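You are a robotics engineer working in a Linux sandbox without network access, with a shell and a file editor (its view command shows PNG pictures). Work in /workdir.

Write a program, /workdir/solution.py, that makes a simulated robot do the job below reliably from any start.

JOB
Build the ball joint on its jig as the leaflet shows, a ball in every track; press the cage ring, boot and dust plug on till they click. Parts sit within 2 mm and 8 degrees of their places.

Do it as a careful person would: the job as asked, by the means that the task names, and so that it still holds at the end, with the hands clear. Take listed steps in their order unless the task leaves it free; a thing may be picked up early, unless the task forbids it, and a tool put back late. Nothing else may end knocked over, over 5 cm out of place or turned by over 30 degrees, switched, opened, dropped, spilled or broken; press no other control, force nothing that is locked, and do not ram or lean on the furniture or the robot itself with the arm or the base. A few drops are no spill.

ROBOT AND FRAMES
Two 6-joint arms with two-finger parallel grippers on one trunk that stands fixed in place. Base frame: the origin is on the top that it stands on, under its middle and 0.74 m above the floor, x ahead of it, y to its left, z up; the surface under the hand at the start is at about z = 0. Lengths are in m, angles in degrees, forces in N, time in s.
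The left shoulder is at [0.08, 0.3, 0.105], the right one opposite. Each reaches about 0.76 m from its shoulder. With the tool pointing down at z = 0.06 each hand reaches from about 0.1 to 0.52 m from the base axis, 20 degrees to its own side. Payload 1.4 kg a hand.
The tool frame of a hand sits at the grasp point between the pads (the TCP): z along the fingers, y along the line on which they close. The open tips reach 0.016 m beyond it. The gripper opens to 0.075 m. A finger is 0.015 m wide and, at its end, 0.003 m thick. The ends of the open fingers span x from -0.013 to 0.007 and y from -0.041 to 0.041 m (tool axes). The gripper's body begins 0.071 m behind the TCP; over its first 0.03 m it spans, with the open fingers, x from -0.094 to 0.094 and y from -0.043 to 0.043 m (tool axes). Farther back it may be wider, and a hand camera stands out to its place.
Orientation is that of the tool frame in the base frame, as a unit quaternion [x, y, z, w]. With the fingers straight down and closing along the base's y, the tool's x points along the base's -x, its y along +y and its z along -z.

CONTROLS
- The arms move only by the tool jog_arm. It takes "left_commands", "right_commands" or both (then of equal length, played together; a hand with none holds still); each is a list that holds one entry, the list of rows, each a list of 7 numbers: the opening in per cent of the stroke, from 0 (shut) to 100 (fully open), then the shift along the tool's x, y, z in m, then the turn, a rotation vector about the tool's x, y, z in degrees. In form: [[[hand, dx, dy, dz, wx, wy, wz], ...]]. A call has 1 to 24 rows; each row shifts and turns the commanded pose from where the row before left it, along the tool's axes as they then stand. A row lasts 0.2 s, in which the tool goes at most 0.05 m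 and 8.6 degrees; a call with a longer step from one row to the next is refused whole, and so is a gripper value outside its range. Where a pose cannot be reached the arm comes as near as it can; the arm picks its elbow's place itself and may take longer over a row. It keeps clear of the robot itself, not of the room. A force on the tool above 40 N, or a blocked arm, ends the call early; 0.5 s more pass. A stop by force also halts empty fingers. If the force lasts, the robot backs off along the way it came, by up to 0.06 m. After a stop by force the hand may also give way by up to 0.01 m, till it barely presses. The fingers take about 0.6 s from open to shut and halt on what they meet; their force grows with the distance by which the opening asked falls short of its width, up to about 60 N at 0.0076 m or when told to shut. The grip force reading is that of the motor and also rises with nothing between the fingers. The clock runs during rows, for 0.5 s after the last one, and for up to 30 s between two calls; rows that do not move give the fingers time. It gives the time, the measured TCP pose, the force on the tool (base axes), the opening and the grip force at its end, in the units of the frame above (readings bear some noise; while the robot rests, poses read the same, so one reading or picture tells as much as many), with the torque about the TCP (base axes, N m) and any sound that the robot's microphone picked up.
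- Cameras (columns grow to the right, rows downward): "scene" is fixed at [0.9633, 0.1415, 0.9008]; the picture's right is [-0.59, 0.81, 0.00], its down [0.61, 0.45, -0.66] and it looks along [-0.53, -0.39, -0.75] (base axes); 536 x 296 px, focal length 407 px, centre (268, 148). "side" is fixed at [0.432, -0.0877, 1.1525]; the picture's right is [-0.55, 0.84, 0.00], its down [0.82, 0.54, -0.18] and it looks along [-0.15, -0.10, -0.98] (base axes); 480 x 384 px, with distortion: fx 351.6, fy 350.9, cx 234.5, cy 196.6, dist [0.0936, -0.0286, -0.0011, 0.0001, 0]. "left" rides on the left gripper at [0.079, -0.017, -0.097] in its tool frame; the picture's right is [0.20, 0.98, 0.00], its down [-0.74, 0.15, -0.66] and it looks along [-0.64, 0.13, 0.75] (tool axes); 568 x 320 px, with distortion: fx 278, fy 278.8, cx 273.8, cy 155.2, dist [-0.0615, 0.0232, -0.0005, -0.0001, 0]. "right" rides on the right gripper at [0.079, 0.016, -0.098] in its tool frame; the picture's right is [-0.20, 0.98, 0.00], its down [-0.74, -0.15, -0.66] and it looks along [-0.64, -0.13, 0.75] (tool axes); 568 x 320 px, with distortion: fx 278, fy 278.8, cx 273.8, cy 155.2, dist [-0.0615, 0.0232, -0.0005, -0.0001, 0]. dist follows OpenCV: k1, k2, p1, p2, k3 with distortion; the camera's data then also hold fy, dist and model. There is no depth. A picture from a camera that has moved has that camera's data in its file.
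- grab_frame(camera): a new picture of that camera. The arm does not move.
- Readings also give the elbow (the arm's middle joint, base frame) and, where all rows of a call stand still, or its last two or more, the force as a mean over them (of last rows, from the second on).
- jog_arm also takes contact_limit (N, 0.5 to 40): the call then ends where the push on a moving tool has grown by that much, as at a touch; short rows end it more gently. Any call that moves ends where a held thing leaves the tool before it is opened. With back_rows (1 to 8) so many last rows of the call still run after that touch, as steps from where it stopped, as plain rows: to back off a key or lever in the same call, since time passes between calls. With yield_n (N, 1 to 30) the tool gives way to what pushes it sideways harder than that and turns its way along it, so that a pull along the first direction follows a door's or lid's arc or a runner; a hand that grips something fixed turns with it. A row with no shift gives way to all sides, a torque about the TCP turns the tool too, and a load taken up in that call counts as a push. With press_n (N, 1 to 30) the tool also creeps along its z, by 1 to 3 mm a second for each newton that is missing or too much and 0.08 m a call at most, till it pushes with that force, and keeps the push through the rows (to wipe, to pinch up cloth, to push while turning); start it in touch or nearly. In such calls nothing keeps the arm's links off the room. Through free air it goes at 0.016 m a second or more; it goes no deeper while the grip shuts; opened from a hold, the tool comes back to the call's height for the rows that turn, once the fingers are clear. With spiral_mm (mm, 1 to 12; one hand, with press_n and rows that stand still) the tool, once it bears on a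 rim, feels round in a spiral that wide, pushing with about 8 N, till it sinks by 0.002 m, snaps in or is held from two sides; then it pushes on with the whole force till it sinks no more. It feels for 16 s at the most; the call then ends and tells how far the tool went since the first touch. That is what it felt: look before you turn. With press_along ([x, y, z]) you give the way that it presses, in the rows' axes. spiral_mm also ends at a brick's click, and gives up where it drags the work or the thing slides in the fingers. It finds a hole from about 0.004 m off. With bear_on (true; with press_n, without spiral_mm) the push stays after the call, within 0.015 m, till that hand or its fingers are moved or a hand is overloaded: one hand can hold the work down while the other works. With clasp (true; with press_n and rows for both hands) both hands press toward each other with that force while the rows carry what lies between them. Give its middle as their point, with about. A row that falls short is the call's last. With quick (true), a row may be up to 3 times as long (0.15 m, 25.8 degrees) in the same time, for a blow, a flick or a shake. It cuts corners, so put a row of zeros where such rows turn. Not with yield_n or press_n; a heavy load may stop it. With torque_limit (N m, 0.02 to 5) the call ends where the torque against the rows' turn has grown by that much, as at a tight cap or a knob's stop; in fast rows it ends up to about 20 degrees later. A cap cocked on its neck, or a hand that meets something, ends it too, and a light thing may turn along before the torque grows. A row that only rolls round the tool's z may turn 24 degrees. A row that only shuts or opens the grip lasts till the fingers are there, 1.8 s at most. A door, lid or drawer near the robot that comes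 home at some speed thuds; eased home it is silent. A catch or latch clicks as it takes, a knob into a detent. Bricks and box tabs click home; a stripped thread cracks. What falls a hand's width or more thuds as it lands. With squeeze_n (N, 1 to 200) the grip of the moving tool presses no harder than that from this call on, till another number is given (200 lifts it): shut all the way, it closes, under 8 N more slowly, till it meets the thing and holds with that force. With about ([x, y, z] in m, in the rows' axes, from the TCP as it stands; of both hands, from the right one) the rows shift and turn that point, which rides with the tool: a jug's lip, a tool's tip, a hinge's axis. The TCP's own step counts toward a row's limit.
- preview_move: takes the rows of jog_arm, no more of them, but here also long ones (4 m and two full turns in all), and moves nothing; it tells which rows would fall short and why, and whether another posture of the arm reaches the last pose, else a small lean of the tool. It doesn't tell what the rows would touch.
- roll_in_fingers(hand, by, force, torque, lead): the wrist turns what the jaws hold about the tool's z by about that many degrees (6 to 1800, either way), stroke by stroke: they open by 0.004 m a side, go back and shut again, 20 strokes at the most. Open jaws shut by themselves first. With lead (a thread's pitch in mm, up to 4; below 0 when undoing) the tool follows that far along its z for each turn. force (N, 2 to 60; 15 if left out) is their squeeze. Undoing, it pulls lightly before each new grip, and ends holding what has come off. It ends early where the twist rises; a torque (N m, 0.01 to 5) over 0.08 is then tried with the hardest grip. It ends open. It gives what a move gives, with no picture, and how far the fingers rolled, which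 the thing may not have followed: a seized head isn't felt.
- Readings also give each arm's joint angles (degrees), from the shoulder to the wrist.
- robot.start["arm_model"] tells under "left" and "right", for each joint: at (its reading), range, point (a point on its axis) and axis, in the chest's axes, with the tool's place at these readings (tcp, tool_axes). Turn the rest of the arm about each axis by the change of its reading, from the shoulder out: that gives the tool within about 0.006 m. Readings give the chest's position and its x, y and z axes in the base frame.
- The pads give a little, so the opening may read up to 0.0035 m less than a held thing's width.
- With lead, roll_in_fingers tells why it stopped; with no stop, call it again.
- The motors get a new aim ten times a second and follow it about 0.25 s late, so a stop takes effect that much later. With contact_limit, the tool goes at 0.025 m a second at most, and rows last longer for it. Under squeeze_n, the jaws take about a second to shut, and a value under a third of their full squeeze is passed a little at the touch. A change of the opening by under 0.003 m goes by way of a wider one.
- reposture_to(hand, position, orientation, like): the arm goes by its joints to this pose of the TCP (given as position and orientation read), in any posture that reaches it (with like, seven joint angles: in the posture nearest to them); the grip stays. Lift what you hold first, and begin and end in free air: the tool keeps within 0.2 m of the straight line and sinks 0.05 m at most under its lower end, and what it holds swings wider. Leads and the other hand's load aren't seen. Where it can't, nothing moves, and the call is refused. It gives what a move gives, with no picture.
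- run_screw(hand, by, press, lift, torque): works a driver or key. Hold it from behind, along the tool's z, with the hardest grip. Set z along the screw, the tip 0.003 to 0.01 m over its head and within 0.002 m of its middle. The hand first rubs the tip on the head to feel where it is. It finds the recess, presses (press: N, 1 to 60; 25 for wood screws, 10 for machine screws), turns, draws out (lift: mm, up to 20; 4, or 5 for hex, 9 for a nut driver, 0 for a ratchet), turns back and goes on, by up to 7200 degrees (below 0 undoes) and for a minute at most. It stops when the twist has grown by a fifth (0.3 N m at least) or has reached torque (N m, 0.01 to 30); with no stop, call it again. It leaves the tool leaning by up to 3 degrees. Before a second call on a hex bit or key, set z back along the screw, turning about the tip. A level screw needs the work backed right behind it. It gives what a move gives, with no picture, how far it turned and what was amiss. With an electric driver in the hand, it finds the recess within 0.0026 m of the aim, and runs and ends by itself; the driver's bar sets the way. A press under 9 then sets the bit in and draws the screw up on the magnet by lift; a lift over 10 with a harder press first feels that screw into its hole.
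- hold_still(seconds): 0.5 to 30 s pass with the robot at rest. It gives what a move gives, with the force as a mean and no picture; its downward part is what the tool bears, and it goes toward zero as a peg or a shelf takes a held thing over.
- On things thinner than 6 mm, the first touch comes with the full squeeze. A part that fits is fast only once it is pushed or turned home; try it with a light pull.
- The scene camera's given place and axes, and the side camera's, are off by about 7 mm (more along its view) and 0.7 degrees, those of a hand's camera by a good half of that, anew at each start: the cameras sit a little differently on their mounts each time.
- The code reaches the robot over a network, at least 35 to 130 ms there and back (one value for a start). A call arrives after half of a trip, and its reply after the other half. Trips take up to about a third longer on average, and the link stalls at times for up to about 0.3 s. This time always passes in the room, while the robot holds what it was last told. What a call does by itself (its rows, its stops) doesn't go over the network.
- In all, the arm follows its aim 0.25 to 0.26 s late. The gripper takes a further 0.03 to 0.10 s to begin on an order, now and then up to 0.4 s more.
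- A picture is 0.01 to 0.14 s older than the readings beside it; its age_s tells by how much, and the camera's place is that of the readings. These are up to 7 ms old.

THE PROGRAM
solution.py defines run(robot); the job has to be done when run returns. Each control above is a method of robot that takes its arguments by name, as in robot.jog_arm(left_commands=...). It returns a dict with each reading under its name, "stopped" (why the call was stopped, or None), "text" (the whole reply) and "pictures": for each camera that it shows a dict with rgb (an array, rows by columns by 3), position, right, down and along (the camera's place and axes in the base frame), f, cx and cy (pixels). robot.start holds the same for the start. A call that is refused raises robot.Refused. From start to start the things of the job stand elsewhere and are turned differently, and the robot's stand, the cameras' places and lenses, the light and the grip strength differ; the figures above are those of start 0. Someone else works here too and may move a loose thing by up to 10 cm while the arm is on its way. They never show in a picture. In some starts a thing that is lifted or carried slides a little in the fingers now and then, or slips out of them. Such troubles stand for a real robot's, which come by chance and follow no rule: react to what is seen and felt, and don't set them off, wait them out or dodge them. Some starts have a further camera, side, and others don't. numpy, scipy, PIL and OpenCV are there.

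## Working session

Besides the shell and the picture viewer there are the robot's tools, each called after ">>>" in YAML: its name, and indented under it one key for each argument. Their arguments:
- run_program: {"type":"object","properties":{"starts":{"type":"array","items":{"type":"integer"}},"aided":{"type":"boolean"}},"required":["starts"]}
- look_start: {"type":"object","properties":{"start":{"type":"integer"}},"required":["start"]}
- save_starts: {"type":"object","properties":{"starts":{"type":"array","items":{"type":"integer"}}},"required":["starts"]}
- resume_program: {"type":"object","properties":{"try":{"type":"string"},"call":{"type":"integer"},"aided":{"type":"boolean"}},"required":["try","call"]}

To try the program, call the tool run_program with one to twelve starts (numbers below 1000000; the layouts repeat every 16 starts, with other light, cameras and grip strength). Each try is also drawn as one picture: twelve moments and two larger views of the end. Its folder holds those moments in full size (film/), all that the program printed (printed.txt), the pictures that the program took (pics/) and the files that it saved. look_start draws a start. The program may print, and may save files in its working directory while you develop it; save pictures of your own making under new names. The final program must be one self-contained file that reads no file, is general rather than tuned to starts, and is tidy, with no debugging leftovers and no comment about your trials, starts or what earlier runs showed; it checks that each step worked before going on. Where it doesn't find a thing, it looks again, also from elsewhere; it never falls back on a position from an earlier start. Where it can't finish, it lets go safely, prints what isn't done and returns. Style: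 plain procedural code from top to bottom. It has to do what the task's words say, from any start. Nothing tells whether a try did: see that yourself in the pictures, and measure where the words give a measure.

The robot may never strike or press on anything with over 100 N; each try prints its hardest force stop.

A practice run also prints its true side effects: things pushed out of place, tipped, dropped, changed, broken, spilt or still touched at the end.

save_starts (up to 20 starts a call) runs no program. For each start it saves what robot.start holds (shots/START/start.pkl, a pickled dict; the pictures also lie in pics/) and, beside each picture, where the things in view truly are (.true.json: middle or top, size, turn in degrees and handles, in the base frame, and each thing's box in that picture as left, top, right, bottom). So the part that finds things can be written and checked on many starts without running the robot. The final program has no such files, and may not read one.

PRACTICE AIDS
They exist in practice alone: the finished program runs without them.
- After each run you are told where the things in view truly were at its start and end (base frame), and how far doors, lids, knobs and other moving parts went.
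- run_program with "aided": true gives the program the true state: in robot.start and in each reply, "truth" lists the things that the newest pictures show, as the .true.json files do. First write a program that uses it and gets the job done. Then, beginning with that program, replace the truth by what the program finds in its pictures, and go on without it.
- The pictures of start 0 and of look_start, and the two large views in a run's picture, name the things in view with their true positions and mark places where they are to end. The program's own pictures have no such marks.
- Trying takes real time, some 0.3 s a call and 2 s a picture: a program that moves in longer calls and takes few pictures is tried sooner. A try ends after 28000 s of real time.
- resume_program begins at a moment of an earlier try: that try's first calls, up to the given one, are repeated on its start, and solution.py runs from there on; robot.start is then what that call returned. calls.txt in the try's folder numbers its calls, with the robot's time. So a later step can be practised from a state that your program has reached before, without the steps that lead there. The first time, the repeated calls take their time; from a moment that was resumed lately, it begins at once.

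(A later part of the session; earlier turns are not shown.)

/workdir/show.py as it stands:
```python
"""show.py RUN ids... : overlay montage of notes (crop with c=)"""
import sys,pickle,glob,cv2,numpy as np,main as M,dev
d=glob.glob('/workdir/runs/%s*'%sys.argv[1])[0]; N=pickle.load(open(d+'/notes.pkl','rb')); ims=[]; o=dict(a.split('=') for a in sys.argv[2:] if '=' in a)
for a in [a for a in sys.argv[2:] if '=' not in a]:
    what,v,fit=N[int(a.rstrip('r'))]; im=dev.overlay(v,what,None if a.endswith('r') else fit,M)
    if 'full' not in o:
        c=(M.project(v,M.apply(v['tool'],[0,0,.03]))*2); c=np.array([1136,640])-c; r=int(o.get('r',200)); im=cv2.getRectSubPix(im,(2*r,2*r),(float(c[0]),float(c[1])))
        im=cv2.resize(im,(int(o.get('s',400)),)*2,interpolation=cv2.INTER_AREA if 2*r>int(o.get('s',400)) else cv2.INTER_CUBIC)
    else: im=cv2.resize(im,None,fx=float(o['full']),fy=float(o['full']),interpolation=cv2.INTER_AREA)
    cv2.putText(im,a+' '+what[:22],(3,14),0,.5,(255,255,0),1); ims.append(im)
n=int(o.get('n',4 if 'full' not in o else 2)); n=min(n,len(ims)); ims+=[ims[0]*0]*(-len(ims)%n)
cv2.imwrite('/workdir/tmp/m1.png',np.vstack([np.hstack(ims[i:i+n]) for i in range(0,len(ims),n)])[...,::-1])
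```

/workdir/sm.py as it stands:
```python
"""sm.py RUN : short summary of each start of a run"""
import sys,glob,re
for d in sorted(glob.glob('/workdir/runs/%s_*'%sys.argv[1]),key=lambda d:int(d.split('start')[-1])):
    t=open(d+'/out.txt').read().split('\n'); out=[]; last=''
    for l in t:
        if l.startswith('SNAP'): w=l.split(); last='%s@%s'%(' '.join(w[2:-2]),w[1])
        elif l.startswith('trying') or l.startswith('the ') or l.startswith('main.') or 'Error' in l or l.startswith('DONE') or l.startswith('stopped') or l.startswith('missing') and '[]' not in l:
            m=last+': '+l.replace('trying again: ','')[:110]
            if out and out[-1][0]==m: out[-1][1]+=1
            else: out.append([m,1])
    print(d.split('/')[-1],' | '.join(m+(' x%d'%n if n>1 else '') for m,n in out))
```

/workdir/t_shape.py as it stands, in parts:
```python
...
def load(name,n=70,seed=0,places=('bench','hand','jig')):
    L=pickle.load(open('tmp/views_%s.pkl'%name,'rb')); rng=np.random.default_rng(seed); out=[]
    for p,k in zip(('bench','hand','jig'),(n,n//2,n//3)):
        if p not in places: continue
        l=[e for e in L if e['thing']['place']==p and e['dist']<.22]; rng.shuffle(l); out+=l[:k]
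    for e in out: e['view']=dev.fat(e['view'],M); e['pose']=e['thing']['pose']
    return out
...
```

>>> run_program:
  starts: [10,11,23,28,29,31]
  aided: true

```text
start 10: the program ran to its end; ended at 589 s after 542 calls; force stops 0; side effects: none; picture: runs/020_start10/film.png
truly, at the start (base frame, m): outer race middle [0.118, 0.072, 0.013], turned -47.0 degrees; ball cage middle [0.387, 0.195, 0.009], turned 6.0 degrees; inner race middle [0.199, 0.203, 0.017], turned -150.0 degrees; steel ball middle [0.228, -0.255, 0.008], turned 176.0 degrees; steel ball middle [0.521, -0.24, 0.008], turned -145.0 degrees; steel ball middle [0.105, -0.055, 0.008], turned -165.0 degrees; steel ball middle [0.481, -0.268, 0.008], turned 83.0 degrees; steel ball middle [0.298, 0.183, 0.008], turned -136.0 degrees; steel ball middle [0.26, 0.175, 0.008], turned 93.0 degrees; cage ring middle [0.409, 0.104, 0.006], turned 34.0 degrees; rubber boot middle [0.415, -0.153, 0.035], turned -1.0 degrees; dust plug middle [0.211, 0.331, 0.015], turned 68.0 degrees; stepped jaw middle [0.383, -0.319, 0.012], turned -87.0 degrees; stepped jaw middle [0.327, -0.319, 0.012], turned -96.0 degrees; stepped jaw middle [0.267, -0.319, 0.012], turned -86.0 degrees; ball holder middle [0.263, -0.165, 0.005], turned -90.0 degrees
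truly, at the end (base frame, m): outer race middle [0.283, 0.07, 0.033], turned 30.0 degrees; ball cage middle [0.283, 0.07, 0.034], turned -30.0 degrees; inner race middle [0.283, 0.07, 0.042], turned 150.0 degrees; steel ball middle [0.259, 0.056, 0.036], turned -157.0 degrees; steel ball middle [0.307, 0.083, 0.036], turned -81.0 degrees; steel ball middle [0.283, 0.097, 0.036], turned 166.0 degrees; steel ball middle [0.259, 0.084, 0.036], turned 40.0 degrees; cage ring middle [0.283, 0.07, 0.05], turned 64.0 degrees; rubber boot middle [0.283, 0.07, 0.074], turned 25.0 degrees; dust plug middle [0.283, 0.07, 0.113], turned -34.0 degrees; roller middle [0.128, 0.512, 0.016], turned -90.0 degrees; roller middle [0.128, 0.545, 0.016], turned -90.0 degrees; roller middle [0.128, 0.578, 0.016], turned -90.0 degrees; roller rest middle [0.128, 0.578, 0.01], turned -90.0 degrees; thumb nut middle [0.253, 0.545, 0.007], turned -180.0 degrees; roller middle [0.128, 0.611, 0.016], turned -90.0 degrees
DONE

start 11: the program ran to its end; ended at 499 s after 495 calls; force stops 0; side effects: none; picture: runs/020_start11/film.png
truly, at the start (base frame, m): outer race middle [0.158, 0.056, 0.013], turned 74.0 degrees; ball cage middle [0.279, 0.314, 0.009], turned 109.0 degrees; inner race middle [0.372, 0.298, 0.017], turned 114.0 degrees; steel ball middle [0.33, 0.205, 0.018], turned -7.0 degrees; steel ball middle [0.239, 0.055, 0.008], turned 79.0 degrees; steel ball middle [0.317, 0.132, 0.018], turned -83.0 degrees; steel ball middle [0.139, 0.191, 0.008], turned 7.0 degrees; steel ball middle [0.087, -0.124, 0.008], turned -41.0 degrees; steel ball middle [0.387, 0.014, 0.008], turned 151.0 degrees; cage ring middle [0.323, 0.057, 0.006], turned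 -65.0 degrees; rubber boot middle [0.492, -0.11, 0.035], turned -136.0 degrees; dust plug middle [0.412, 0.123, 0.015], turned -125.0 degrees; stepped jaw middle [0.383, -0.219, 0.012], turned -87.0 degrees; stepped jaw middle [0.327, -0.219, 0.012], turned -96.0 degrees; stepped jaw middle [0.267, -0.219, 0.012], turned -86.0 degrees; leaflet middle [0.593, 0.195, 0.133], turned -101.0 degrees
truly, at the end (base frame, m): outer race middle [0.283, 0.17, 0.033], turned 90.0 degrees; ball cage middle [0.283, 0.17, 0.034], turned 29.0 degrees; inner race middle [0.283, 0.17, 0.042], turned 30.0 degrees; steel ball middle [0.307, 0.184, 0.036], turned -16.0 degrees; steel ball middle [0.259, 0.184, 0.036], turned 114.0 degrees; steel ball middle [0.284, 0.142, 0.036], turned -106.0 degrees; steel ball middle [0.283, 0.197, 0.036], turned -68.0 degrees; steel ball middle [0.307, 0.157, 0.036], turned 22.0 degrees; steel ball middle [0.259, 0.156, 0.036], turned -130.0 degrees; cage ring middle [0.283, 0.17, 0.05], turned -50.0 degrees; rubber boot middle [0.283, 0.17, 0.074], turned -120.0 degrees; dust plug middle [0.283, 0.17, 0.113], turned -62.0 degrees; roller middle [0.128, 0.612, 0.016], turned -90.0 degrees; thumb nut middle [0.253, 0.645, 0.007], turned -180.0 degrees; setting ring middle [0.266, -0.67, 0.013], turned 180.0 degrees; roller rest middle [0.128, 0.678, 0.01], turned -90.0 degrees
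DONE

start 23: the program ran to its end; ended at 456 s after 437 calls; force stops 0; side effects: none; picture: runs/020_start23/film.png
truly, at the start (base frame, m): outer race middle [0.258, 0.452, 0.013], turned -5.0 degrees; ball cage middle [0.38, 0.516, 0.009], turned -9.0 degrees; inner race middle [0.404, 0.344, 0.017], turned 54.0 degrees; steel ball middle [0.449, 0.264, 0.008], turned -4.0 degrees; steel ball middle [0.418, 0.208, 0.008], turned 44.0 degrees; steel ball middle [0.138, 0.19, 0.008], turned -116.0 degrees; steel ball middle [0.191, 0.128, 0.008], turned -89.0 degrees; steel ball middle [0.257, 0.369, 0.008], turned 18.0 degrees; steel ball middle [0.146, -0.018, 0.008], turned 13.0 degrees; cage ring middle [0.13, 0.103, 0.006], turned 173.0 degrees; rubber boot middle [0.411, 0.018, 0.035], turned 155.0 degrees; dust plug middle [0.165, 0.242, 0.015], turned -37.0 degrees; stepped jaw middle [0.383, -0.119, 0.012], turned -87.0 degrees; stepped jaw middle [0.327, -0.119, 0.012], turned -96.0 degrees; leaflet middle [0.617, -0.4, 0.133], turned -90.0 degrees; leaflet middle [0.596, 0.145, 0.133], turned -93.0 degrees
truly, at the end (base frame, m): outer race middle [0.283, 0.27, 0.033], turned -30.0 degrees; ball cage middle [0.283, 0.27, 0.034], turned -90.0 degrees; inner race middle [0.283, 0.27, 0.042], turned 30.0 degrees; steel ball middle [0.307, 0.284, 0.035], turned 40.0 degrees; steel ball middle [0.259, 0.256, 0.035], turned 137.0 degrees; steel ball middle [0.307, 0.256, 0.036], turned -115.0 degrees; steel ball middle [0.283, 0.243, 0.035], turned -102.0 degrees; steel ball middle [0.259, 0.284, 0.035], turned -10.0 degrees; steel ball middle [0.283, 0.298, 0.035], turned 167.0 degrees; cage ring middle [0.283, 0.27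, 0.05], turned -112.0 degrees; rubber boot middle [0.283, 0.27, 0.074], turned -175.0 degrees; dust plug middle [0.283, 0.27, 0.113], turned -84.0 degrees; stepped jaw middle [0.383, -0.119, 0.012], turned -87.0 degrees; stepped jaw middle [0.327, -0.119, 0.012], turned -96.0 degrees; leaflet middle [0.617, -0.4, 0.133], turned -90.0 degrees; stepped jaw middle [0.267, -0.119, 0.012], turned -86.0 degrees
DONE

start 28: the program ran to its end; ended at 533 s after 510 calls; force stops 0; side effects: none; picture: runs/020_start28/film.png
truly, at the start (base frame, m): outer race middle [0.128, 0.127, 0.013], turned 28.0 degrees; ball cage middle [0.253, -0.059, 0.009], turned -137.0 degrees; inner race middle [0.256, 0.258, 0.017], turned -108.0 degrees; steel ball middle [0.484, -0.216, 0.008], turned -36.0 degrees; steel ball middle [0.124, -0.053, 0.018], turned -145.0 degrees; steel ball middle [0.319, -0.119, 0.008], turned 149.0 degrees; steel ball middle [0.379, -0.146, 0.008], turned 155.0 degrees; steel ball middle [0.429, -0.079, 0.008], turned -3.0 degrees; steel ball middle [0.434, 0.046, 0.008], turned 67.0 degrees; cage ring middle [0.366, -0.01, 0.006], turned -161.0 degrees; rubber boot middle [0.294, -0.207, 0.035], turned 172.0 degrees; dust plug middle [0.339, 0.171, 0.015], turned -106.0 degrees; stepped jaw middle [0.383, -0.319, 0.012], turned -87.0 degrees; stepped jaw middle [0.327, -0.319, 0.012], turned -96.0 degrees; stepped jaw middle [0.267, -0.319, 0.012], turned -86.0 degrees; leaflet middle [0.567, 0.117, 0.133], turned -88.0 degrees
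truly, at the end (base frame, m): outer race middle [0.283, 0.07, 0.033], turned 90.0 degrees; ball cage middle [0.282, 0.07, 0.034], turned -90.0 degrees; inner race middle [0.283, 0.07, 0.042], turned -150.0 degrees; steel ball middle [0.306, 0.056, 0.036], turned -68.0 degrees; steel ball middle [0.282, 0.042, 0.036], turned -110.0 degrees; steel ball middle [0.283, 0.098, 0.036], turned 132.0 degrees; steel ball middle [0.307, 0.084, 0.036], turned -129.0 degrees; steel ball middle [0.259, 0.057, 0.036], turned 174.0 degrees; steel ball middle [0.259, 0.084, 0.036], turned 156.0 degrees; cage ring middle [0.282, 0.07, 0.05], turned -99.0 degrees; rubber boot middle [0.283, 0.07, 0.074], turned -141.0 degrees; dust plug middle [0.283, 0.07, 0.113], turned -105.0 degrees; roller middle [0.128, 0.512, 0.016], turned -90.0 degrees; roller middle [0.128, 0.545, 0.016], turned -90.0 degrees; thumb nut middle [0.253, 0.545, 0.007], turned -180.0 degrees; roller middle [0.128, 0.578, 0.016], turned -90.0 degrees
DONE

start 29: the program ran to its end; ended at 515 s after 500 calls; force stops 0; side effects: none; picture: runs/020_start29/film.png
truly, at the start (base frame, m): outer race middle [0.348, 0.329, 0.013], turned 178.0 degrees; ball cage middle [0.313, 0.472, 0.009], turned -137.0 degrees; inner race middle [0.252, 0.028, 0.017], turned -123.0 degrees; steel ball middle [0.103, 0.022, 0.008], turned -21.0 degrees; steel ball middle [0.154, -0.018, 0.008], turned -43.0 degrees; steel ball middle [0.07, -0.042, 0.008], turned 152.0 degrees; steel ball middle [0.451, -0.125, 0.008], turned -31.0 degrees; steel ball middle [0.344, -0.002, 0.008], turned -94.0 degrees; steel ball middle [0.335, 0.066, 0.008], turned -74.0 degrees; cage ring middle [0.225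, 0.308, 0.006], turned 9.0 degrees; rubber boot middle [0.142, 0.14, 0.035], turned -8.0 degrees; dust plug middle [0.154, 0.354, 0.015], turned -115.0 degrees; stepped jaw middle [0.383, -0.219, 0.012], turned -87.0 degrees; stepped jaw middle [0.327, -0.219, 0.012], turned -96.0 degrees; stepped jaw middle [0.267, -0.219, 0.012], turned -86.0 degrees; leaflet middle [0.585, 0.177, 0.133], turned -80.0 degrees
truly, at the end (base frame, m): outer race middle [0.283, 0.17, 0.033], turned 150.0 degrees; ball cage middle [0.283, 0.17, 0.034], turned 150.0 degrees; inner race middle [0.283, 0.17, 0.042], turned -90.0 degrees; steel ball middle [0.283, 0.143, 0.036], turned -16.0 degrees; steel ball middle [0.283, 0.198, 0.036], turned -44.0 degrees; steel ball middle [0.307, 0.156, 0.036], turned 101.0 degrees; steel ball middle [0.307, 0.183, 0.036], turned 46.0 degrees; steel ball middle [0.26, 0.156, 0.036], turned -12.0 degrees; steel ball middle [0.259, 0.183, 0.036], turned -60.0 degrees; cage ring middle [0.283, 0.17, 0.05], turned -36.0 degrees; rubber boot middle [0.283, 0.17, 0.074], turned -8.0 degrees; dust plug middle [0.283, 0.17, 0.113], turned 137.0 degrees; stepped jaw middle [0.383, -0.219, 0.012], turned -87.0 degrees; stepped jaw middle [0.327, -0.219, 0.012], turned -96.0 degrees; stepped jaw middle [0.267, -0.219, 0.012], turned -86.0 degrees; roller middle [0.128, 0.645, 0.016], turned -90.0 degrees
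DONE

start 31: the program ran to its end; ended at 1052 s after 915 calls; force stops 0; side effects: none; picture: runs/020_start31/film.png
truly, at the start (base frame, m): outer race middle [0.138, -0.089, 0.013], turned 79.0 degrees; ball cage middle [0.34, -0.249, 0.009], turned -149.0 degrees; inner race middle [0.469, 0.022, 0.017], turned 168.0 degrees; steel ball middle [0.649, -0.136, 0.008], turned -124.0 degrees; steel ball middle [0.479, -0.085, 0.008], turned 93.0 degrees; steel ball middle [0.383, -0.047, 0.018], turned -68.0 degrees; steel ball middle [0.665, -0.185, 0.008], turned -160.0 degrees; steel ball middle [0.429, -0.035, 0.008], turned 26.0 degrees; steel ball middle [0.543, 0.058, 0.008], turned -63.0 degrees; cage ring middle [0.132, 0.053, 0.006], turned -158.0 degrees; rubber boot middle [0.345, 0.133, 0.035], turned -161.0 degrees; dust plug middle [0.334, -0.165, 0.015], turned -166.0 degrees; leaflet middle [0.352, 0.346, 0.133], turned -2.0 degrees; ball holder middle [0.565, -0.037, 0.005], turned 0.0 degrees; stepped jaw middle [0.719, -0.033, 0.012], turned 4.0 degrees
truly, at the end (base frame, m): outer race middle [0.33, -0.017, 0.033], turned 60.0 degrees; ball cage middle [0.33, -0.017, 0.034], turned -61.0 degrees; inner race middle [0.33, -0.017, 0.042], turned -180.0 degrees; steel ball middle [0.358, -0.017, 0.036], turned -121.0 degrees; steel ball middle [0.344, -0.041, 0.036], turned -173.0 degrees; steel ball middle [0.302, -0.017, 0.036], turned 2.0 degrees; steel ball middle [0.344, 0.007, 0.035], turned -125.0 degrees; steel ball middle [0.317, -0.041, 0.036], turned 35.0 degrees; steel ball middle [0.316, 0.007, 0.036], turned -73.0 degrees; cage ring middle [0.33, -0.017, 0.05], turned 172.0 degrees; rubber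 boot middle [0.33, -0.017, 0.074], turned -172.0 degrees; dust plug middle [0.33, -0.017, 0.113], turned -132.0 degrees; leaflet middle [0.352, 0.346, 0.133], turned -2.0 degrees; roller middle [-0.112, -0.172, 0.016], turned 0.0 degrees
DONE
```

```bash
cd /workdir && python3 sm.py 020; grep -h "tracks" runs/020_*/out.txt | awk '{print $4,$5,$6,$7}' | tr '\n' ' '; echo; grep -h "shut on ball" runs/020_*/out.txt | awk '{print $5"/"$7}' | tr '\n' ' '; echo; grep -h "touch step" runs/020_start10/out.txt | awk '{print $1": "$4,$6,$8}' | tr '\n' ';'
```

```text
020_start10 end@540: DONE
020_start11 end@493: DONE
020_start23 end@435: DONE
020_start28 ball cage@54: the ball cage is not where it was seen | ball@255: the ball is not where it was seen | boot@390: the boot does not go in | end@508: DONE
020_start29 outer race@30: the outer race is not where it was seen | inner race@109: the left arm was stopped (stopped in row 3 (left hand): the held thing left the tool; the commanded pose is no | inner race@109: the inner race is not in its place | end@498: DONE
020_start31 ball@300: the fingers missed the ball | ball@300: the ball is not where it was seen | ball@300: the fingers missed the ball x2 | ball@300: the ball is not where it was seen x2 | ball@300: the fingers missed the ball | ball@300: the ball is not where it was seen | ball@300: the fingers missed the ball | ball@512: the ball is not where it was seen x2 | ball@512: the fingers missed the ball | ball@512: the ball is not where it was seen x5 | end@913: DONE
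[0.51]    [0.63]    [0.49]    [0.38]    [0.23]    [0.1]    [0.36]    [0.39]    [0.58]    [0.55]    [0.49]    [0.41]    [0.28]    [0.56]    [0.55]    [0.54]    [0.42]    [0.48]    [0.1]    [0.58]    [0.59]    [0.61]    [0.56]    [0.57]    [0.55]    [0.1]    [0.53]    [0.55]    [0.68]    [0.52]    [0.44]    [0.56]    [0.19]    [0.19]    [0.47]    [0.6]    [0.46]    [0.47]    [0.45]    [0.51]    [0.37]    
cage/tips 13.3/-0.1 13.0/0.1 13.0/0.7 13.3/-0.1 13.3/0.9 12.8/0.3 13.3/0.5 13.3/0.2 cage/tips 13.3/-0.1 13.3/0.4 13.3/2.2 13.3/0.4 13.3/1.1 13.3/1.9 cage/tips 13.3/0.1 13.3/-0.1 12.9/1.7 13.3/0.2 13.3/-0.1 13.3/-0.1 cage/tips 13.2/0.3 13.2/0.3 13.2/0.5 13.2/-0.5 13.2/0.4 13.2/-0.5 cage/tips 13.2/0.2 13.2/0.1 13.2/-0.1 13.2/2.9 13.2/0.0 13.2/0.3 13.3/-0.3 cage/tips 13.3/0.2 13.3/0.2 12.9/0.0 0.0/0.6 0.0/0.2 0.0/3.5 0.0/-1.5 0.0/-2.0 12.9/0.4 0.0/-1.7 12.9/0.6 12.9/1.4 
168: 4.4 -0.4 16.1;169: 3.3 0.2 12.7;170: 4.4 -0.2 8.4;171: 3.9 -0.0 4.5;172: 4.5 -0.5 0.0;173: 1.0 2.5 -0.9;202: 4.6 -0.6 15.4;203: 2.8 0.5 12.5;204: 3.4 1.1 9.1;205: 4.4 0.7 4.7;206: 3.9 0.8 0.8;207: 1.7 3.1 -0.9;236: 2.9 1.1 19.7;237: 5.7 -0.6 14.0;238: 2.1 1.3 11.9;239: 5.3 0.0 6.6;240: 3.0 1.0 3.5;241: 0.1 4.9 3.5;293: 5.1 -1.1 15.0;294: 3.8 -0.9 11.2;295: 3.3 -0.2 7.8;296: 5.0 -1.1 2.9;297: 3.4 -0.6 -0.6;298: 1.9 1.6 -2.4;299: 0.1 5.5 -2.5;329: 6.9 -2.9 15.6;330: 2.9 -1.8 12.7;331: 2.0 0.2 10.8;332: 4.7 -0.5 6.0;333: 2.7 0.8 3.4;334: 4.5 0.4 -1.0;335: 3.0 1.3 -4.1;336: 0.1 5.3 -4.2;369: 5.3 -1.3 16.0;370: 2.5 0.2 13.6;371: 2.8 1.4 10.8;372: 3.8 1.6 6.9;373: 6.5 -0.9 0.5;374: 4.7 -1.6 -4.2;375: 0.2 2.2 -4.4;376: 0.2 6.0 -4.7;
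```

View /workdir/runs/020_start10/film.png

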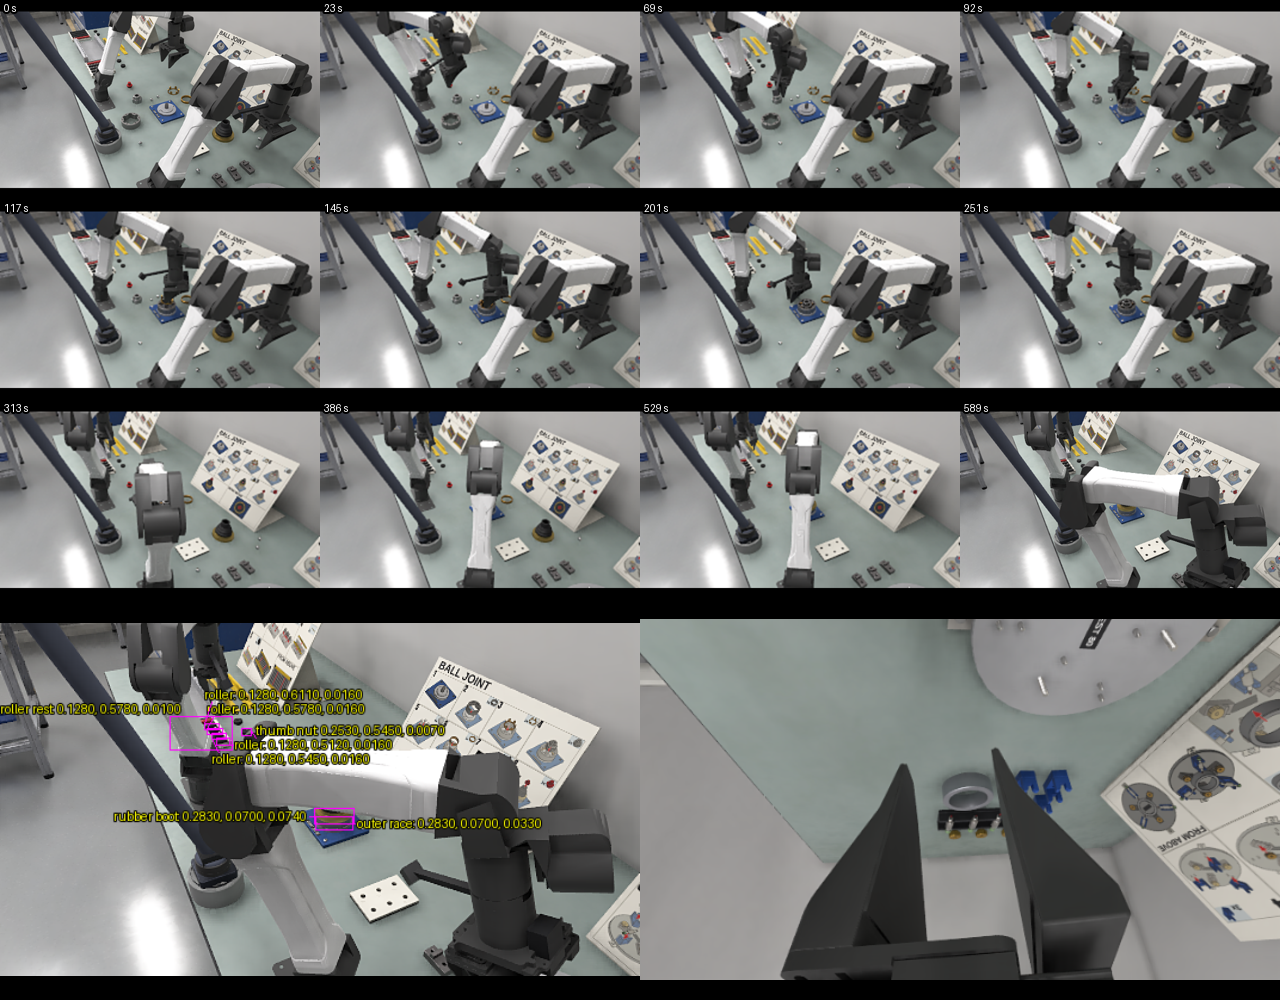

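```bash
cd /workdir && cat > final.py <<'EOF'
"""final.py RUN: last known true places of the job's parts, from the aided log"""
import sys,glob,pickle,numpy as np
for d in sorted(glob.glob('/workdir/runs/%s_*'%sys.argv[1]),key=lambda d:int(d.split('start')[-1])):
    N=pickle.load(open(d+'/notes.pkl','rb'))
    best=0
    for w,v,f in N[-25:]:
        T=v['truth'] or []; j=v['jig'][:2,3]
        best=max(best,sum(t['name']=='steel ball' and abs(np.linalg.norm(np.array(t['centre'][:2])-j)-.0277)<.014 and abs(t['centre'][2]-.0357)<.002 for t in T))
    print(d.split('/')[-1],'balls seated',best)
EOF
python3 final.py 020; awk '/SNAP 300/,/SNAP 512/' runs/020_start31/out.txt | grep -v "touch step\| jig " | cut -c1-170 | head -90
```

```text
020_start10 balls seated 6
020_start11 balls seated 6
020_start23 balls seated 6
020_start28 balls seated 6
020_start29 balls seated 6
020_start31 balls seated 3
SNAP 300 ball clock None
306 #100 ball 1.3 0.28 29 [560.36  64.36   2.04] y-0.0 t0.0 TRUE c [543.  58.   8.] d [17.36  6.36  1.54] yaw 27.0 tilt 0
306     ball at [562.92  65.59  -0.  ] 
308 #101 ball 1.1 0.26 37 [564.12  66.24  -1.05] y0.0 t0.0 TRUE c [543.  58.   8.] d [21.12  8.24 -1.55] yaw 27.0 tilt 0
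308     ball at [561.98  65.22  -0.  ] 
314 #102 ball 0.8 0.25 37 [534.14  49.09  10.79] y-0.0 t0.0 TRUE c [543.  58.   8.] d [-8.86 -8.91 10.29] yaw 27.0 tilt 0
314     ball at [524.14  44.58  13.82] 
319     shut on ball 0.0 tips 0.6 
trying again: the fingers missed the ball
328 #103 ball -4.6 0.24 15 [ 670.22 -126.66    0.07] y0.0 t0.0 TRUE c [ 649. -136.    8.] d [21.22  9.34 -0.43] yaw 26.0 tilt 0
328 #104 observe boot366,138:0.24 b358,-60:0.08 ring153,53:0.26 b524,44:0.12 b539,-73:0.03 plug358,-158:0.27 b687,-177:0.50 b609,-92:0.07 b545,9:0.02 plug353,-164:0.20 b5
trying again: the ball is not where it was seen
333 #105 ball -0.7 0.42 23 [ 688.97 -178.22    0.28] y-0.0 t0.0 TRUE c [ 665. -185.    8.] d [23.97  6.78 -0.22] yaw -10.0 tilt 0
333     ball at [ 689.4  -178.14   -0.  ] 
335 #106 ball 4.1 0.51 37 [ 691.99 -178.23   -2.24] y0.0 t0.0 TRUE c [ 665. -185.    8.] d [26.99  6.77 -2.74] yaw -10.0 tilt 0
335     ball at [ 685.92 -179.29   -0.  ] 
343 #107 ball -0.5 0.41 37 [ 668.34 -180.8     0.77] y0.0 t0.0 TRUE c [ 665. -185.    8.] d [3.34 4.2  0.27] yaw -10.0 tilt 0
343     ball at [ 643.98 -185.44    6.24] 
348     shut on ball 0.0 tips 0.2 
trying again: the fingers missed the ball
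355 #108 ball 4.2 0.39 37 [ 645.95 -187.69    8.11] y-0.0 t0.0 TRUE c [ 665. -185.    8.] d [-19.05  -2.69   7.61] yaw -10.0 tilt 0
355     ball at [ 656.14 -186.11    0.  ] 
357 #109 ball -3.5 0.11 37 [ 658.1  -185.18    3.1 ] y0.0 t0.0 TRUE c [ 665. -185.    8.] d [-6.9  -0.18  2.6 ] yaw -10.0 tilt 0
357     ball at [ 663.8  -184.11    0.  ] 
361 #110 ball 0.4 0.08 37 [ 605.54 -194.96   31.67] y0.0 t0.0 TRUE c [ 665. -185.    8.] d [-59.46  -9.96  31.17] yaw -10.0 tilt 0
361     ball at [ 605.34 -195.     31.75] 
366     shut on ball 0.0 tips 3.5 
trying again: the fingers missed the ball
374 #111 observe boot366,138:0.24 b358,-60:0.08 ring153,53:0.26 b524,44:0.02 plug358,-158:0.27 b605,-195:0.12 b545,9:0.02 plug353,-164:0.20 b576,-100:0.03 b528,-3:0.08 b8
378 #112 ball -2.9 0.52 17 [ 684.48 -179.73    2.27] y-0.0 t0.0 TRUE c [ 665. -185.    8.] d [19.48  5.27  1.77] yaw -10.0 tilt 0
378 #113 observe boot366,138:0.24 b358,-60:0.08 ring153,53:0.26 b524,44:0.02 plug358,-158:0.27 b605,-195:0.12 b545,9:0.02 plug353,-164:0.20 b576,-100:0.03 b528,-3:0.08 b8
trying again: the ball is not where it was seen
383 #114 observe boot366,138:0.24 b358,-60:0.08 ring153,53:0.26 b524,44:0.02 plug358,-158:0.27 b605,-195:0.02 b545,9:0.02 plug353,-164:0.20 b528,-3:0.08 b892,-76:0.28 b66
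387 #115 ball -5.8 0.17 13 [ 667.49 -128.85    1.63] y-0.0 t0.0 TRUE c [ 649. -136.    8.] d [18.49  7.15  1.13] yaw 26.0 tilt 0
387 #116 observe boot366,138:0.24 b358,-60:0.08 ring153,53:0.26 b524,44:0.02 plug358,-158:0.27 b605,-195:0.02 b545,9:0.02 plug353,-164:0.20 b528,-3:0.08 b892,-76:0.35 rin
trying again: the ball is not where it was seen
392 #117 ball -2.5 0.44 21 [ 687.58 -177.36    0.54] y-0.0 t0.0 TRUE c [ 665. -185.    8.] d [22.58  7.64  0.04] yaw -10.0 tilt 0
392     ball at [ 688.41 -177.2    -0.  ] 
394 #118 ball 4.0 0.48 37 [ 691.09 -177.95   -2.35] y0.0 t0.0 TRUE c [ 665. -185.    8.] d [26.09  7.05 -2.85] yaw -10.0 tilt 0
394     ball at [ 684.48 -179.06   -0.  ] 
402 #119 ball 1.0 0.35 37 [ 670.35 -180.65    0.06] y0.0 t0.0 TRUE c [ 665. -185.    8.] d [ 5.35  4.35 -0.44] yaw -10.0 tilt 0
402     ball at [ 647.07 -185.47    4.75] 
407     shut on ball 0.0 tips -1.5 
trying again: the fingers missed the ball
415 #120 observe boot366,138:0.24 b358,-60:0.08 ring153,53:0.26 b524,44:0.02 plug358,-158:0.27 b545,9:0.02 plug353,-164:0.20 b528,-3:0.08 b892,-76:0.35 ring828,133:0.01 b
419 #121 observe boot366,138:0.24 b358,-60:0.10 ring153,53:0.26 b524,44:0.02 plug358,-158:0.27 b545,9:0.02 plug353,-164:0.20 b528,-3:0.08 b892,-76:0.35 ring828,133:0.01 b
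423 #122 observe boot366,138:0.24 b358,-60:0.10 ring153,53:0.26 b524,44:0.02 plug358,-158:0.27 b545,9:0.02 plug353,-164:0.20 b528,-3:0.08 b892,-76:0.35 ring828,133:0.01 b
427 #123 ball -6.2 0.01 37 [ 694.64 -192.79   13.88] y0.0 t0.0 TRUE c [ 665. -185.    8.] d [29.64 -7.79 13.38] yaw -10.0 tilt 0
427 #124 observe boot366,138:0.24 b358,-60:0.10 ring153,53:0.26 b524,44:0.02 plug358,-158:0.27 b545,9:0.02 plug353,-164:0.20 b528,-3:0.08 b892,-76:0.35 ring828,133:0.01 b
trying again: the ball is not where it was seen
432 #125 ball 3.1 0.40 37 [ 665.86 -132.69    0.15] y0.0 t0.0 TRUE c [ 649. -136.    8.] d [16.86  3.31 -0.35] yaw 26.0 tilt 0
432     ball at [ 666.11 -132.65    0.  ] 
434 #126 ball 3.8 0.35 37 [ 664.7  -129.51   -0.54] y0.0 t0.0 TRUE c [ 649. -136.    8.] d [15.7   6.49 -1.04] yaw 26.0 tilt 0
434     ball at [ 663.31 -129.83    0.  ] 
439 #127 ball -3.0 0.10 34 [ 609.94 -144.46   14.82] y-0.0 t0.0 TRUE c [ 649. -136.    8.] d [-39.06  -8.46  14.32] yaw 26.0 tilt 0
439     ball at [ 585.87 -147.76   20.17] 
444     shut on ball 0.0 tips -2.0 
trying again: the fingers missed the ball
451 #128 observe boot366,138:0.24 b358,-60:0.10 ring153,53:0.26 b524,44:0.02 plug358,-158:0.27 b545,9:0.02 plug353,-164:0.20 b528,-3:0.08 b892,-76:0.35 ring828,133:0.01 b
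455 #129 observe boot366,138:0.24 b358,-60:0.10 ring153,53:0.26 plug358,-158:0.27 b545,9:0.07 plug353,-164:0.20 b892,-76:0.35 ring828,133:0.01 b585,-147:0.01 b606,-31:0.0
477 #135 observe b344,-44:0.10 ring133,57:0.26 plug350,-141:0.27 b527,36:0.07 plug346,-148:0.20 b878,-29:0.35 ring803,176:0.01 b576,-118:0.01 b591,0:0.09 b593,-35:0.07 b8
477 #136 observe b344,-44:0.10 ring133,57:0.26 plug350,-141:0.27 b527,36:0.07 plug346,-148:0.20 b878,-29:0.35 ring803,176:0.01 b576,-118:0.01 b591,0:0.09 b593,-35:0.07 b8
477 #137 observe b344,-44:0.10 ring133,57:0.26 plug350,-141:0.27 b527,36:0.07 plug346,-148:0.20 b878,-29:0.35 ring803,176:0.01 b576,-118:0.01 b591,0:0.09 b593,-35:0.07 b8
477 #138 observe b344,-44:0.09 ring133,57:0.26 plug350,-141:0.27 b527,36:0.05 plug346,-148:0.20 b878,-29:0.35 ring803,176:0.01 b576,-118:0.01 b591,0:0.09 b593,-35:0.08 b8
477 #139 observe b344,-44:0.09 ring133,57:0.26 plug350,-141:0.27 b527,36:0.05 plug346,-148:0.20 b878,-29:0.35 ring803,176:0.01 b576,-118:0.01 b591,0:0.09 b593,-35:0.08 b8
482 #140 ball 3.0 0.35 37 [545.1   90.01  -1.15] y0.0 t0.0 TRUE c [543.  58.   8.] d [ 2.1  32.01 -1.65] yaw 27.0 tilt 0
482     ball at [544.06  90.45   0.  ] 
484 #141 ball 2.2 0.28 37 [545.82  88.83   3.16] y-0.0 t0.0 TRUE c [543.  58.   8.] d [ 2.82 30.83  2.66] yaw 27.0 tilt 0
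484     ball at [550.32  86.89   0.  ] 
492 #142 ball 5.1 0.57 37 [548.79  88.36  -4.83] y0.0 t0.0 TRUE c [543.  58.   8.] d [ 5.79 30.36 -5.33] yaw 27.0 tilt 0
492     ball at [541.98  91.12  -0.17] 
497     shut on ball 12.9 tips 0.4 
499 #143 held ball 0.00 0 [543.76  90.46  16.86] y0.4 t0.3 TRUE c [543.  55.  24.] d [ 0.75 35.51  0.36] yaw 28.0 tilt 4
505 #144 held ball 0.00 0 [320.68  23.76  69.37] y3.8 t0.3 TRUE c [317.   5.  77.] d [ 3.65 18.79 -0.13] yaw 15.0 tilt 15
507 #146 held ball 0.00 0 [320.93  26.63  50.62] y4.2 t0.1 TRUE c [317.   5.  58.] d [ 3.93 21.64  0.12] yaw 15.0 tilt 15
507  off [ 0.03  0.79 51.3 ] 0.0 tilt 0.2 
512 #149 tracks [0.45] 
SNAP 512 ball clock None
```

```bash
cd /workdir && awk '/SNAP 300/,/SNAP 913/' runs/020_start31/out.txt | grep "touch step\|shut on" | awk '{ if ($2=="touch") printf "%s:%s/%s/%s ", $1,$4,$6,$8; else print " => "$0 }'; python3 lg.py 020_start31 306 320 10 | cut -c1-220; cat lg.py | head -20
```

```text
309:5.4/-1.4/17.2 310:4.0/-1.3/13.3 311:-0.5/3.1/13.8  => 319     shut on ball 0.0 tips 0.6 
336:6.1/-2.1/16.7 337:2.1/-0.2/14.6 338:3.1/0.6/11.5 339:4.0/0.6/7.5 340:1.3/3.3/6.2  => 348     shut on ball 0.0 tips 0.2 
358:-4.9/8.9/31.7  => 366     shut on ball 0.0 tips 3.5 
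395:8.2/-4.2/12.8 396:3.8/-4.0/9.0 397:1.7/-1.7/7.3 398:2.2/0.1/5.1 399:0.4/3.7/4.7  => 407     shut on ball 0.0 tips -1.5 
435:4.2/-0.2/21.2 436:1.1/2.7/20.2  => 444     shut on ball 0.0 tips -2.0 
485:1.6/2.4/14.7 486:9.7/-3.3/4.9 487:3.7/-2.9/1.3 488:0.9/0.2/0.4 489:0.6/3.6/-0.2  => 497     shut on ball 12.9 tips 0.4 
593:4.9/-0.9/17.0 594:-0.5/3.6/17.6  => 602     shut on ball 0.0 tips -1.7 
720:7.8/-3.8/23.3 721:5.2/-5.0/18.1 722:0.7/-1.6/17.5 723:2.1/0.2/15.4 724:6.2/-1.9/9.2 725:6.0/-3.9/3.2 726:-1.1/1.2/4.4 727:4.4/0.8/0.0 728:2.8/2.1/-2.7  => 736     shut on ball 12.9 tips 0.6 
766:12.4/-8.4/8.0 767:2.9/-7.3/5.2 768:-0.6/-2.7/5.8 769:-0.6/1.9/6.5 770:8.8/-2.9/-2.3 771:-0.2/1.3/-2.2 772:0.3/5.0/-2.4  => 779     shut on ball 12.9 tips 1.4 
 => 813     shut on cage ring 54.8 tips 5.0 
 => 853     shut on boot 31.1 tips 51.8 
 => 891     shut on dust plug 14.4 tips 15.9 
306 grab_frame right rows=0  
    taken
307 jog_arm right rows=3 grip 39 t=328.1 p=[542.2  43.2  27.8] op=29.2 ff=0 F=[4.6 4.6 2.5] q=[36.1 55.9 48.7 40.7 93.9  6. ]  
    clock: 328
308 grab_frame right rows=0  
    taken
309 jog_arm right rows=1 grip 39 t=329.2 p=[539.7  40.4  22.7] op=29.2 ff=0 F=[4.5 3.1 0.5] q=[35.9 56.4 48.4 41.7 93.7  6.2]  
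    clock: 329
310 jog_arm right rows=2 grip 39 t=330.2 p=[539.2  44.7  18.9] op=29.2 ff=0 F=[2.9 1.4 2.1] q=[36.3 56.2 49.7 39.9 93.6  5.9]  
    clock: 330
311 jog_arm right rows=1 grip 39 t=331.0 p=[540.3  45.6  19.3] op=29.2 ff=0 F=[5.6 2.3 3.3] q=[36.4 56.1 50.  39.3 93.9  6.1]  
    clock: 331
312 jog_arm right rows=2 grip 39 t=332.0 p=[539.5  44.6  20.5] op=29.2 ff=0 F=[-11.1  -9.7  -2.3] q=[36.4 56.5 48.9 40.6 93.9  6.1]  
    clock: 332
313 jog_arm right rows=9 grip 39 t=334.4 p=[511.7  31.6  17.6] op=29.2 ff=0 F=[12.1  8.4  0.5] q=[37.1 47.5 65.7 33.1 94.5  6.6]  
    clock: 334
314 grab_frame right rows=0  
    taken
315 jog_arm right rows=2 grip 39 t=335.6 p=[503.9  25.8  19.3] op=29.2 ff=0 F=[7.8 3.8 0.1] q=[37.3 45.  69.7 31.8 94.9  6.6]  
    clock: 335
316 jog_arm right rows=1 grip 39 t=336.4 p=[502.   21.4  18.9] op=29.2 ff=0 F=[ 0.1  0.7 -0.8] q=[36.7 43.8 72.  30.4 93.9  6.6]  
    clock: 336
317 jog_arm right rows=2 grip 39 t=337.4 p=[504.5  23.3  23.3] op=29.2 ff=0 F=[ 4.   2.1 -0.5] q=[36.7 43.5 71.9 29.9 94.   6.9]  
    clock: 337
318 jog_arm right rows=3 grip 39 t=338.6 p=[501.9  24.5  19.8] op=29.2 ff=0 F=[1.4 0.7 1.1] q=[37.1 43.5 72.6 29.4 94.2  6.5]  
    clock: 338
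319 jog_arm right rows=1 grip 0 t=339.5 p=[501.6  24.8  19.8] op=0.0 ff=44 F=[-3.  -1.7  0.1] q=[37.2 43.5 72.6 29.5 94.4  6.6]  
    clock: 339
320 jog_arm right rows=1 grip 39 t=340.5 p=[501.7  24.7  19.9] op=28.9 ff=0 F=[-3.5 -3.3  0.7] q=[37.2 43.5 72.5 29.5 94.6  6.6]  
    clock: 340
"""lg.py RUN a b [text] : list calls a..b (1-based) of a run"""
import sys,pickle,glob,numpy as np
np.set_printoptions(suppress=True, precision=1, linewidth=220)
d=glob.glob('/workdir/runs/%s*'%sys.argv[1])[0]; L=pickle.load(open(d+'/log.pkl','rb'))['log']; a,b=int(sys.argv[2]),int(sys.argv[3])
for i in range(a,min(b,len(L))+1):
    n,k,r=L[i-1]; h='left' if any('left' in x for x in k) or k.get('camera')=='left' or k.get('hand')=='left' else 'right'
    rows=k.get(h+'_commands',[[]])[0]
    s='%d %s %s rows=%d'%(i,n,h,len(rows))
    if rows: s+=' grip %.0f'%rows[-1][0]
    if h+'_position' in r: s+=' t=%.1f p=%s op=%.1f ff=%.0f F=%s q=%s'%(r.get('time',r.get('clock',0)) or 0,np.array(r[h+'_position'])*1000,r[h+'_opening']*1000,r[h+'_finger_force'],np.array(r[h+'_ft_force']),np.delete(r[h+'_joint angles'],2))
    print(s,r.get('stopped') or '',r.get('heard') or '')
    if len(sys.argv)>4: print('   ',r['text'][:int(sys.argv[4])])
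```

```bash
cd /workdir && python3 show.py 020_start31 103 112 115 117 125 126 full=0.75 n=3; awk '/SNAP 512/,/SNAP 913/' runs/020_start31/out.txt | grep -v "touch step\| jig \|ball at" | cut -c1-150 | head -50
```

```text
SNAP 512 ball clock None
516 #150 observe b344,-44:0.09 ring133,57:0.26 plug350,-141:0.27 plug345,-147:0.20 b878,-29:0.35 ring802,176:0.01 b864,-45:0.12 b671,-146:0.01 b648,-1
520 #151 observe b344,-44:0.09 ring133,57:0.26 plug350,-141:0.27 plug345,-147:0.20 b878,-29:0.35 ring802,176:0.01 b864,-45:0.12 b673,-139:0.12 b653,-9
524 #152 observe b344,-44:0.09 ring133,57:0.26 plug350,-141:0.27 plug345,-147:0.20 b878,-29:0.35 ring802,176:0.01 b864,-45:0.12 b673,-139:0.12 b653,-9
528 #153 observe b344,-44:0.09 ring133,57:0.26 plug350,-141:0.27 plug345,-147:0.20 b878,-29:0.35 ring802,176:0.01 b864,-45:0.12 b673,-139:0.12 b653,-9
534 #154 ball -4.2 0.28 37 [649.15 -74.65  12.81] y0.0 t0.0 TRUE c [ 649. -136.    8.] d [ 0.15 61.35 12.31] yaw 26.0 tilt 0
534 #155 observe b344,-44:0.09 ring133,57:0.26 plug350,-141:0.27 plug345,-147:0.20 b878,-29:0.35 ring802,176:0.01 b864,-45:0.02 b673,-139:0.12 b-74,-2
trying again: the ball is not where it was seen
539 #156 observe b344,-44:0.09 ring133,57:0.26 plug350,-141:0.27 plug345,-147:0.20 b878,-29:0.35 ring802,176:0.01 b864,-45:0.02 b673,-139:0.12 b-74,-2
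543 #157 observe b344,-44:0.09 ring133,57:0.26 plug350,-141:0.27 plug345,-147:0.20 b878,-29:0.35 ring802,176:0.01 b864,-45:0.02 b673,-139:0.12 b-74,-2
547 #158 observe b344,-44:0.09 ring133,57:0.26 plug350,-141:0.27 plug345,-147:0.20 b878,-29:0.37 ring802,176:0.01 b864,-45:0.02 b672,-143:0.23 b-74,-2
551 #159 observe b344,-44:0.09 ring133,57:0.26 plug350,-141:0.27 plug345,-147:0.20 b878,-29:0.37 ring802,176:0.01 b864,-45:0.02 b672,-143:0.23 b-74,-2
556 #160 observe b344,-44:0.09 ring133,57:0.26 plug350,-141:0.27 plug345,-147:0.20 b878,-29:0.37 ring802,176:0.01 b864,-45:0.02 b672,-143:0.23 b-74,-2
560 #161 observe b344,-44:0.09 ring133,57:0.26 plug350,-141:0.27 plug345,-147:0.20 b878,-29:0.37 ring802,176:0.01 b864,-45:0.02 b672,-143:0.23 b-74,-2
564 #162 ball -4.7 0.19 15 [ 617.01 -107.9   -13.86] y0.0 t0.0 TRUE c [ 649. -136.    8.] d [-31.99  28.1  -14.36] yaw 26.0 tilt 0
564 #163 observe b344,-44:0.09 ring133,57:0.26 plug350,-141:0.27 plug345,-147:0.20 b878,-29:0.37 ring802,176:0.01 b864,-45:0.02 b672,-143:0.23 b-74,-2
trying again: the ball is not where it was seen
571 #164 observe b344,-44:0.09 ring133,57:0.26 plug350,-141:0.27 plug345,-147:0.20 b878,-29:0.37 ring802,176:0.01 b864,-45:0.02 b670,-137:0.34 b-74,-2
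575 #165 observe b344,-44:0.09 ring133,57:0.26 plug350,-141:0.27 plug345,-147:0.20 b878,-29:0.37 ring802,176:0.01 b864,-45:0.02 b676,-136:0.45 b-74,-2
579 #166 observe b344,-44:0.09 ring133,57:0.26 b878,-29:0.37 ring802,176:0.01 b864,-45:0.02 b677,-137:0.50 b-74,-200:0.04 b-69,-227:0.00 b674,-125:0.2
583 #167 observe b344,-44:0.09 ring133,57:0.26 b878,-29:0.37 ring802,176:0.01 b864,-45:0.02 b677,-137:0.50 b-69,-227:0.00 b674,-125:0.25 boot342,157:0
590 #168 ball 0.2 0.23 26 [656.45 -96.99   0.37] y-0.0 t0.0 TRUE c [ 649. -136.    8.] d [ 7.45 39.01 -0.13] yaw 26.0 tilt 0
592 #169 ball 3.4 0.40 37 [656.29 -94.33  -0.55] y0.0 t0.0 TRUE c [ 649. -136.    8.] d [ 7.29 41.67 -1.05] yaw 26.0 tilt 0
597 #170 ball -4.0 0.23 37 [ 604.33 -103.03   11.77] y-0.0 t0.0 TRUE c [ 649. -136.    8.] d [-44.67  32.97  11.27] yaw 26.0 tilt 0
602     shut on ball 0.0 tips -1.7 
trying again: the fingers missed the ball
610 #171 observe b344,-44:0.09 ring133,57:0.26 b878,-29:0.37 ring802,176:0.01 b864,-45:0.02 b677,-137:0.50 b-69,-227:0.00 b674,-125:0.25 boot342,157:0
614 #172 ball 5.5 0.49 37 [ 662.2  -151.72    9.44] y-0.0 t0.0 TRUE c [ 649. -136.    8.] d [ 13.2  -15.72   8.94] yaw 26.0 tilt 0
618 #173 observe b344,-44:0.09 ring133,57:0.26 b878,-29:0.37 ring802,176:0.01 b864,-45:0.02 b673,-145:0.50 b-69,-227:0.00 b674,-125:0.25 boot342,157:0
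623 #174 observe b344,-44:0.09 ring133,57:0.26 b878,-29:0.37 ring802,176:0.01 b864,-45:0.02 b675,-141:0.50 b-69,-227:0.00 b674,-125:0.25 boot342,157:0
627 #175 observe b344,-44:0.09 ring133,57:0.26 b878,-29:0.37 ring802,176:0.01 b864,-45:0.02 b675,-141:0.50 b-69,-227:0.00 b674,-125:0.25 boot342,157:0
631 #176 ball -2.5 0.27 21 [ 643.79 -101.47    0.92] y0.0 t0.0 TRUE c [ 649. -136.    8.] d [-5.21 34.53  0.42] yaw 26.0 tilt 0
631 #177 observe b344,-44:0.09 ring133,57:0.26 b878,-29:0.37 ring802,176:0.01 b864,-45:0.02 b667,-143:0.50 b-69,-227:0.00 b674,-125:0.25 boot342,157:0
trying again: the ball is not where it was seen
636 #178 observe b344,-44:0.09 ring133,57:0.26 b878,-29:0.37 ring802,176:0.01 b864,-45:0.02 b671,-142:0.50 b-69,-227:0.00 b674,-125:0.25 boot342,157:0
640 #179 observe b344,-44:0.09 ring133,57:0.26 b878,-29:0.37 ring802,176:0.01 b864,-45:0.02 b670,-145:0.50 b-69,-227:0.00 b674,-125:0.25 boot342,157:0
647 #180 observe b344,-44:0.09 ring133,57:0.26 b878,-29:0.37 ring802,176:0.01 b864,-45:0.02 b672,-136:0.50 b-69,-227:0.00 b674,-125:0.25 boot342,157:0
653 #181 observe b344,-44:0.08 ring133,57:0.26 b878,-29:0.37 ring802,176:0.01 b864,-45:0.02 b672,-136:0.48 b-69,-227:0.00 b674,-125:0.25 boot342,157:0
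659 #182 ball 0.0 0.20 29 [658.44 -96.85   1.82] y0.0 t0.0 TRUE c [ 649. -136.    8.] d [ 9.44 39.15  1.32] yaw 26.0 tilt 0
659 #183 observe b344,-44:0.08 ring133,57:0.26 b874,-33:0.47 ring802,176:0.01 b864,-45:0.02 b674,-139:0.50 b-69,-227:0.00 b674,-125:0.25 boot342,157:0
trying again: the ball is not where it was seen
666 #184 observe b344,-44:0.08 ring133,57:0.26 b874,-33:0.47 ring802,176:0.01 b864,-45:0.02 b674,-139:0.50 b-69,-227:0.00 b674,-125:0.25 boot342,157:0
670 #185 observe b344,-44:0.08 ring133,57:0.26 b874,-33:0.47 ring802,176:0.01 b864,-45:0.02 b679,-140:0.50 b-69,-227:0.00 b674,-125:0.25 boot342,157:0
674 #186 observe b344,-44:0.08 ring133,57:0.26 b874,-33:0.47 ring802,176:0.01 b864,-45:0.02 b671,-146:0.50 b-69,-227:0.00 b674,-125:0.25 boot342,157:0
678 #187 observe b344,-44:0.08 ring133,57:0.26 b874,-33:0.47 ring802,176:0.01 b864,-45:0.02 b666,-152:0.50 b-69,-227:0.00 b674,-125:0.25 boot342,157:0
682 #188 ball -6.3 0.00 37 [ 674.47 -135.15   16.64] y-0.0 t0.0 TRUE c [ 649. -136.    8.] d [25.47  0.85 16.14] yaw 26.0 tilt 0
682 #189 observe b344,-44:0.08 ring133,57:0.26 b874,-33:0.47 ring802,176:0.01 b864,-45:0.02 b-69,-227:0.00 b674,-125:0.15 boot342,157:0.33 plug382,-13
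trying again: the ball is not where it was seen
689 #190 observe b344,-44:0.08 ring133,57:0.26 b874,-33:0.47 ring802,176:0.01 b864,-45:0.02 b-69,-227:0.00 b674,-125:0.15 boot342,157:0.33 plug382,-13
695 #191 ball 1.9 0.28 30 [654.02 -95.43   0.9 ] y-0.0 t0.0 TRUE c [ 649. -136.    8.] d [ 5.02 40.57  0.4 ] yaw 26.0 tilt 0
```

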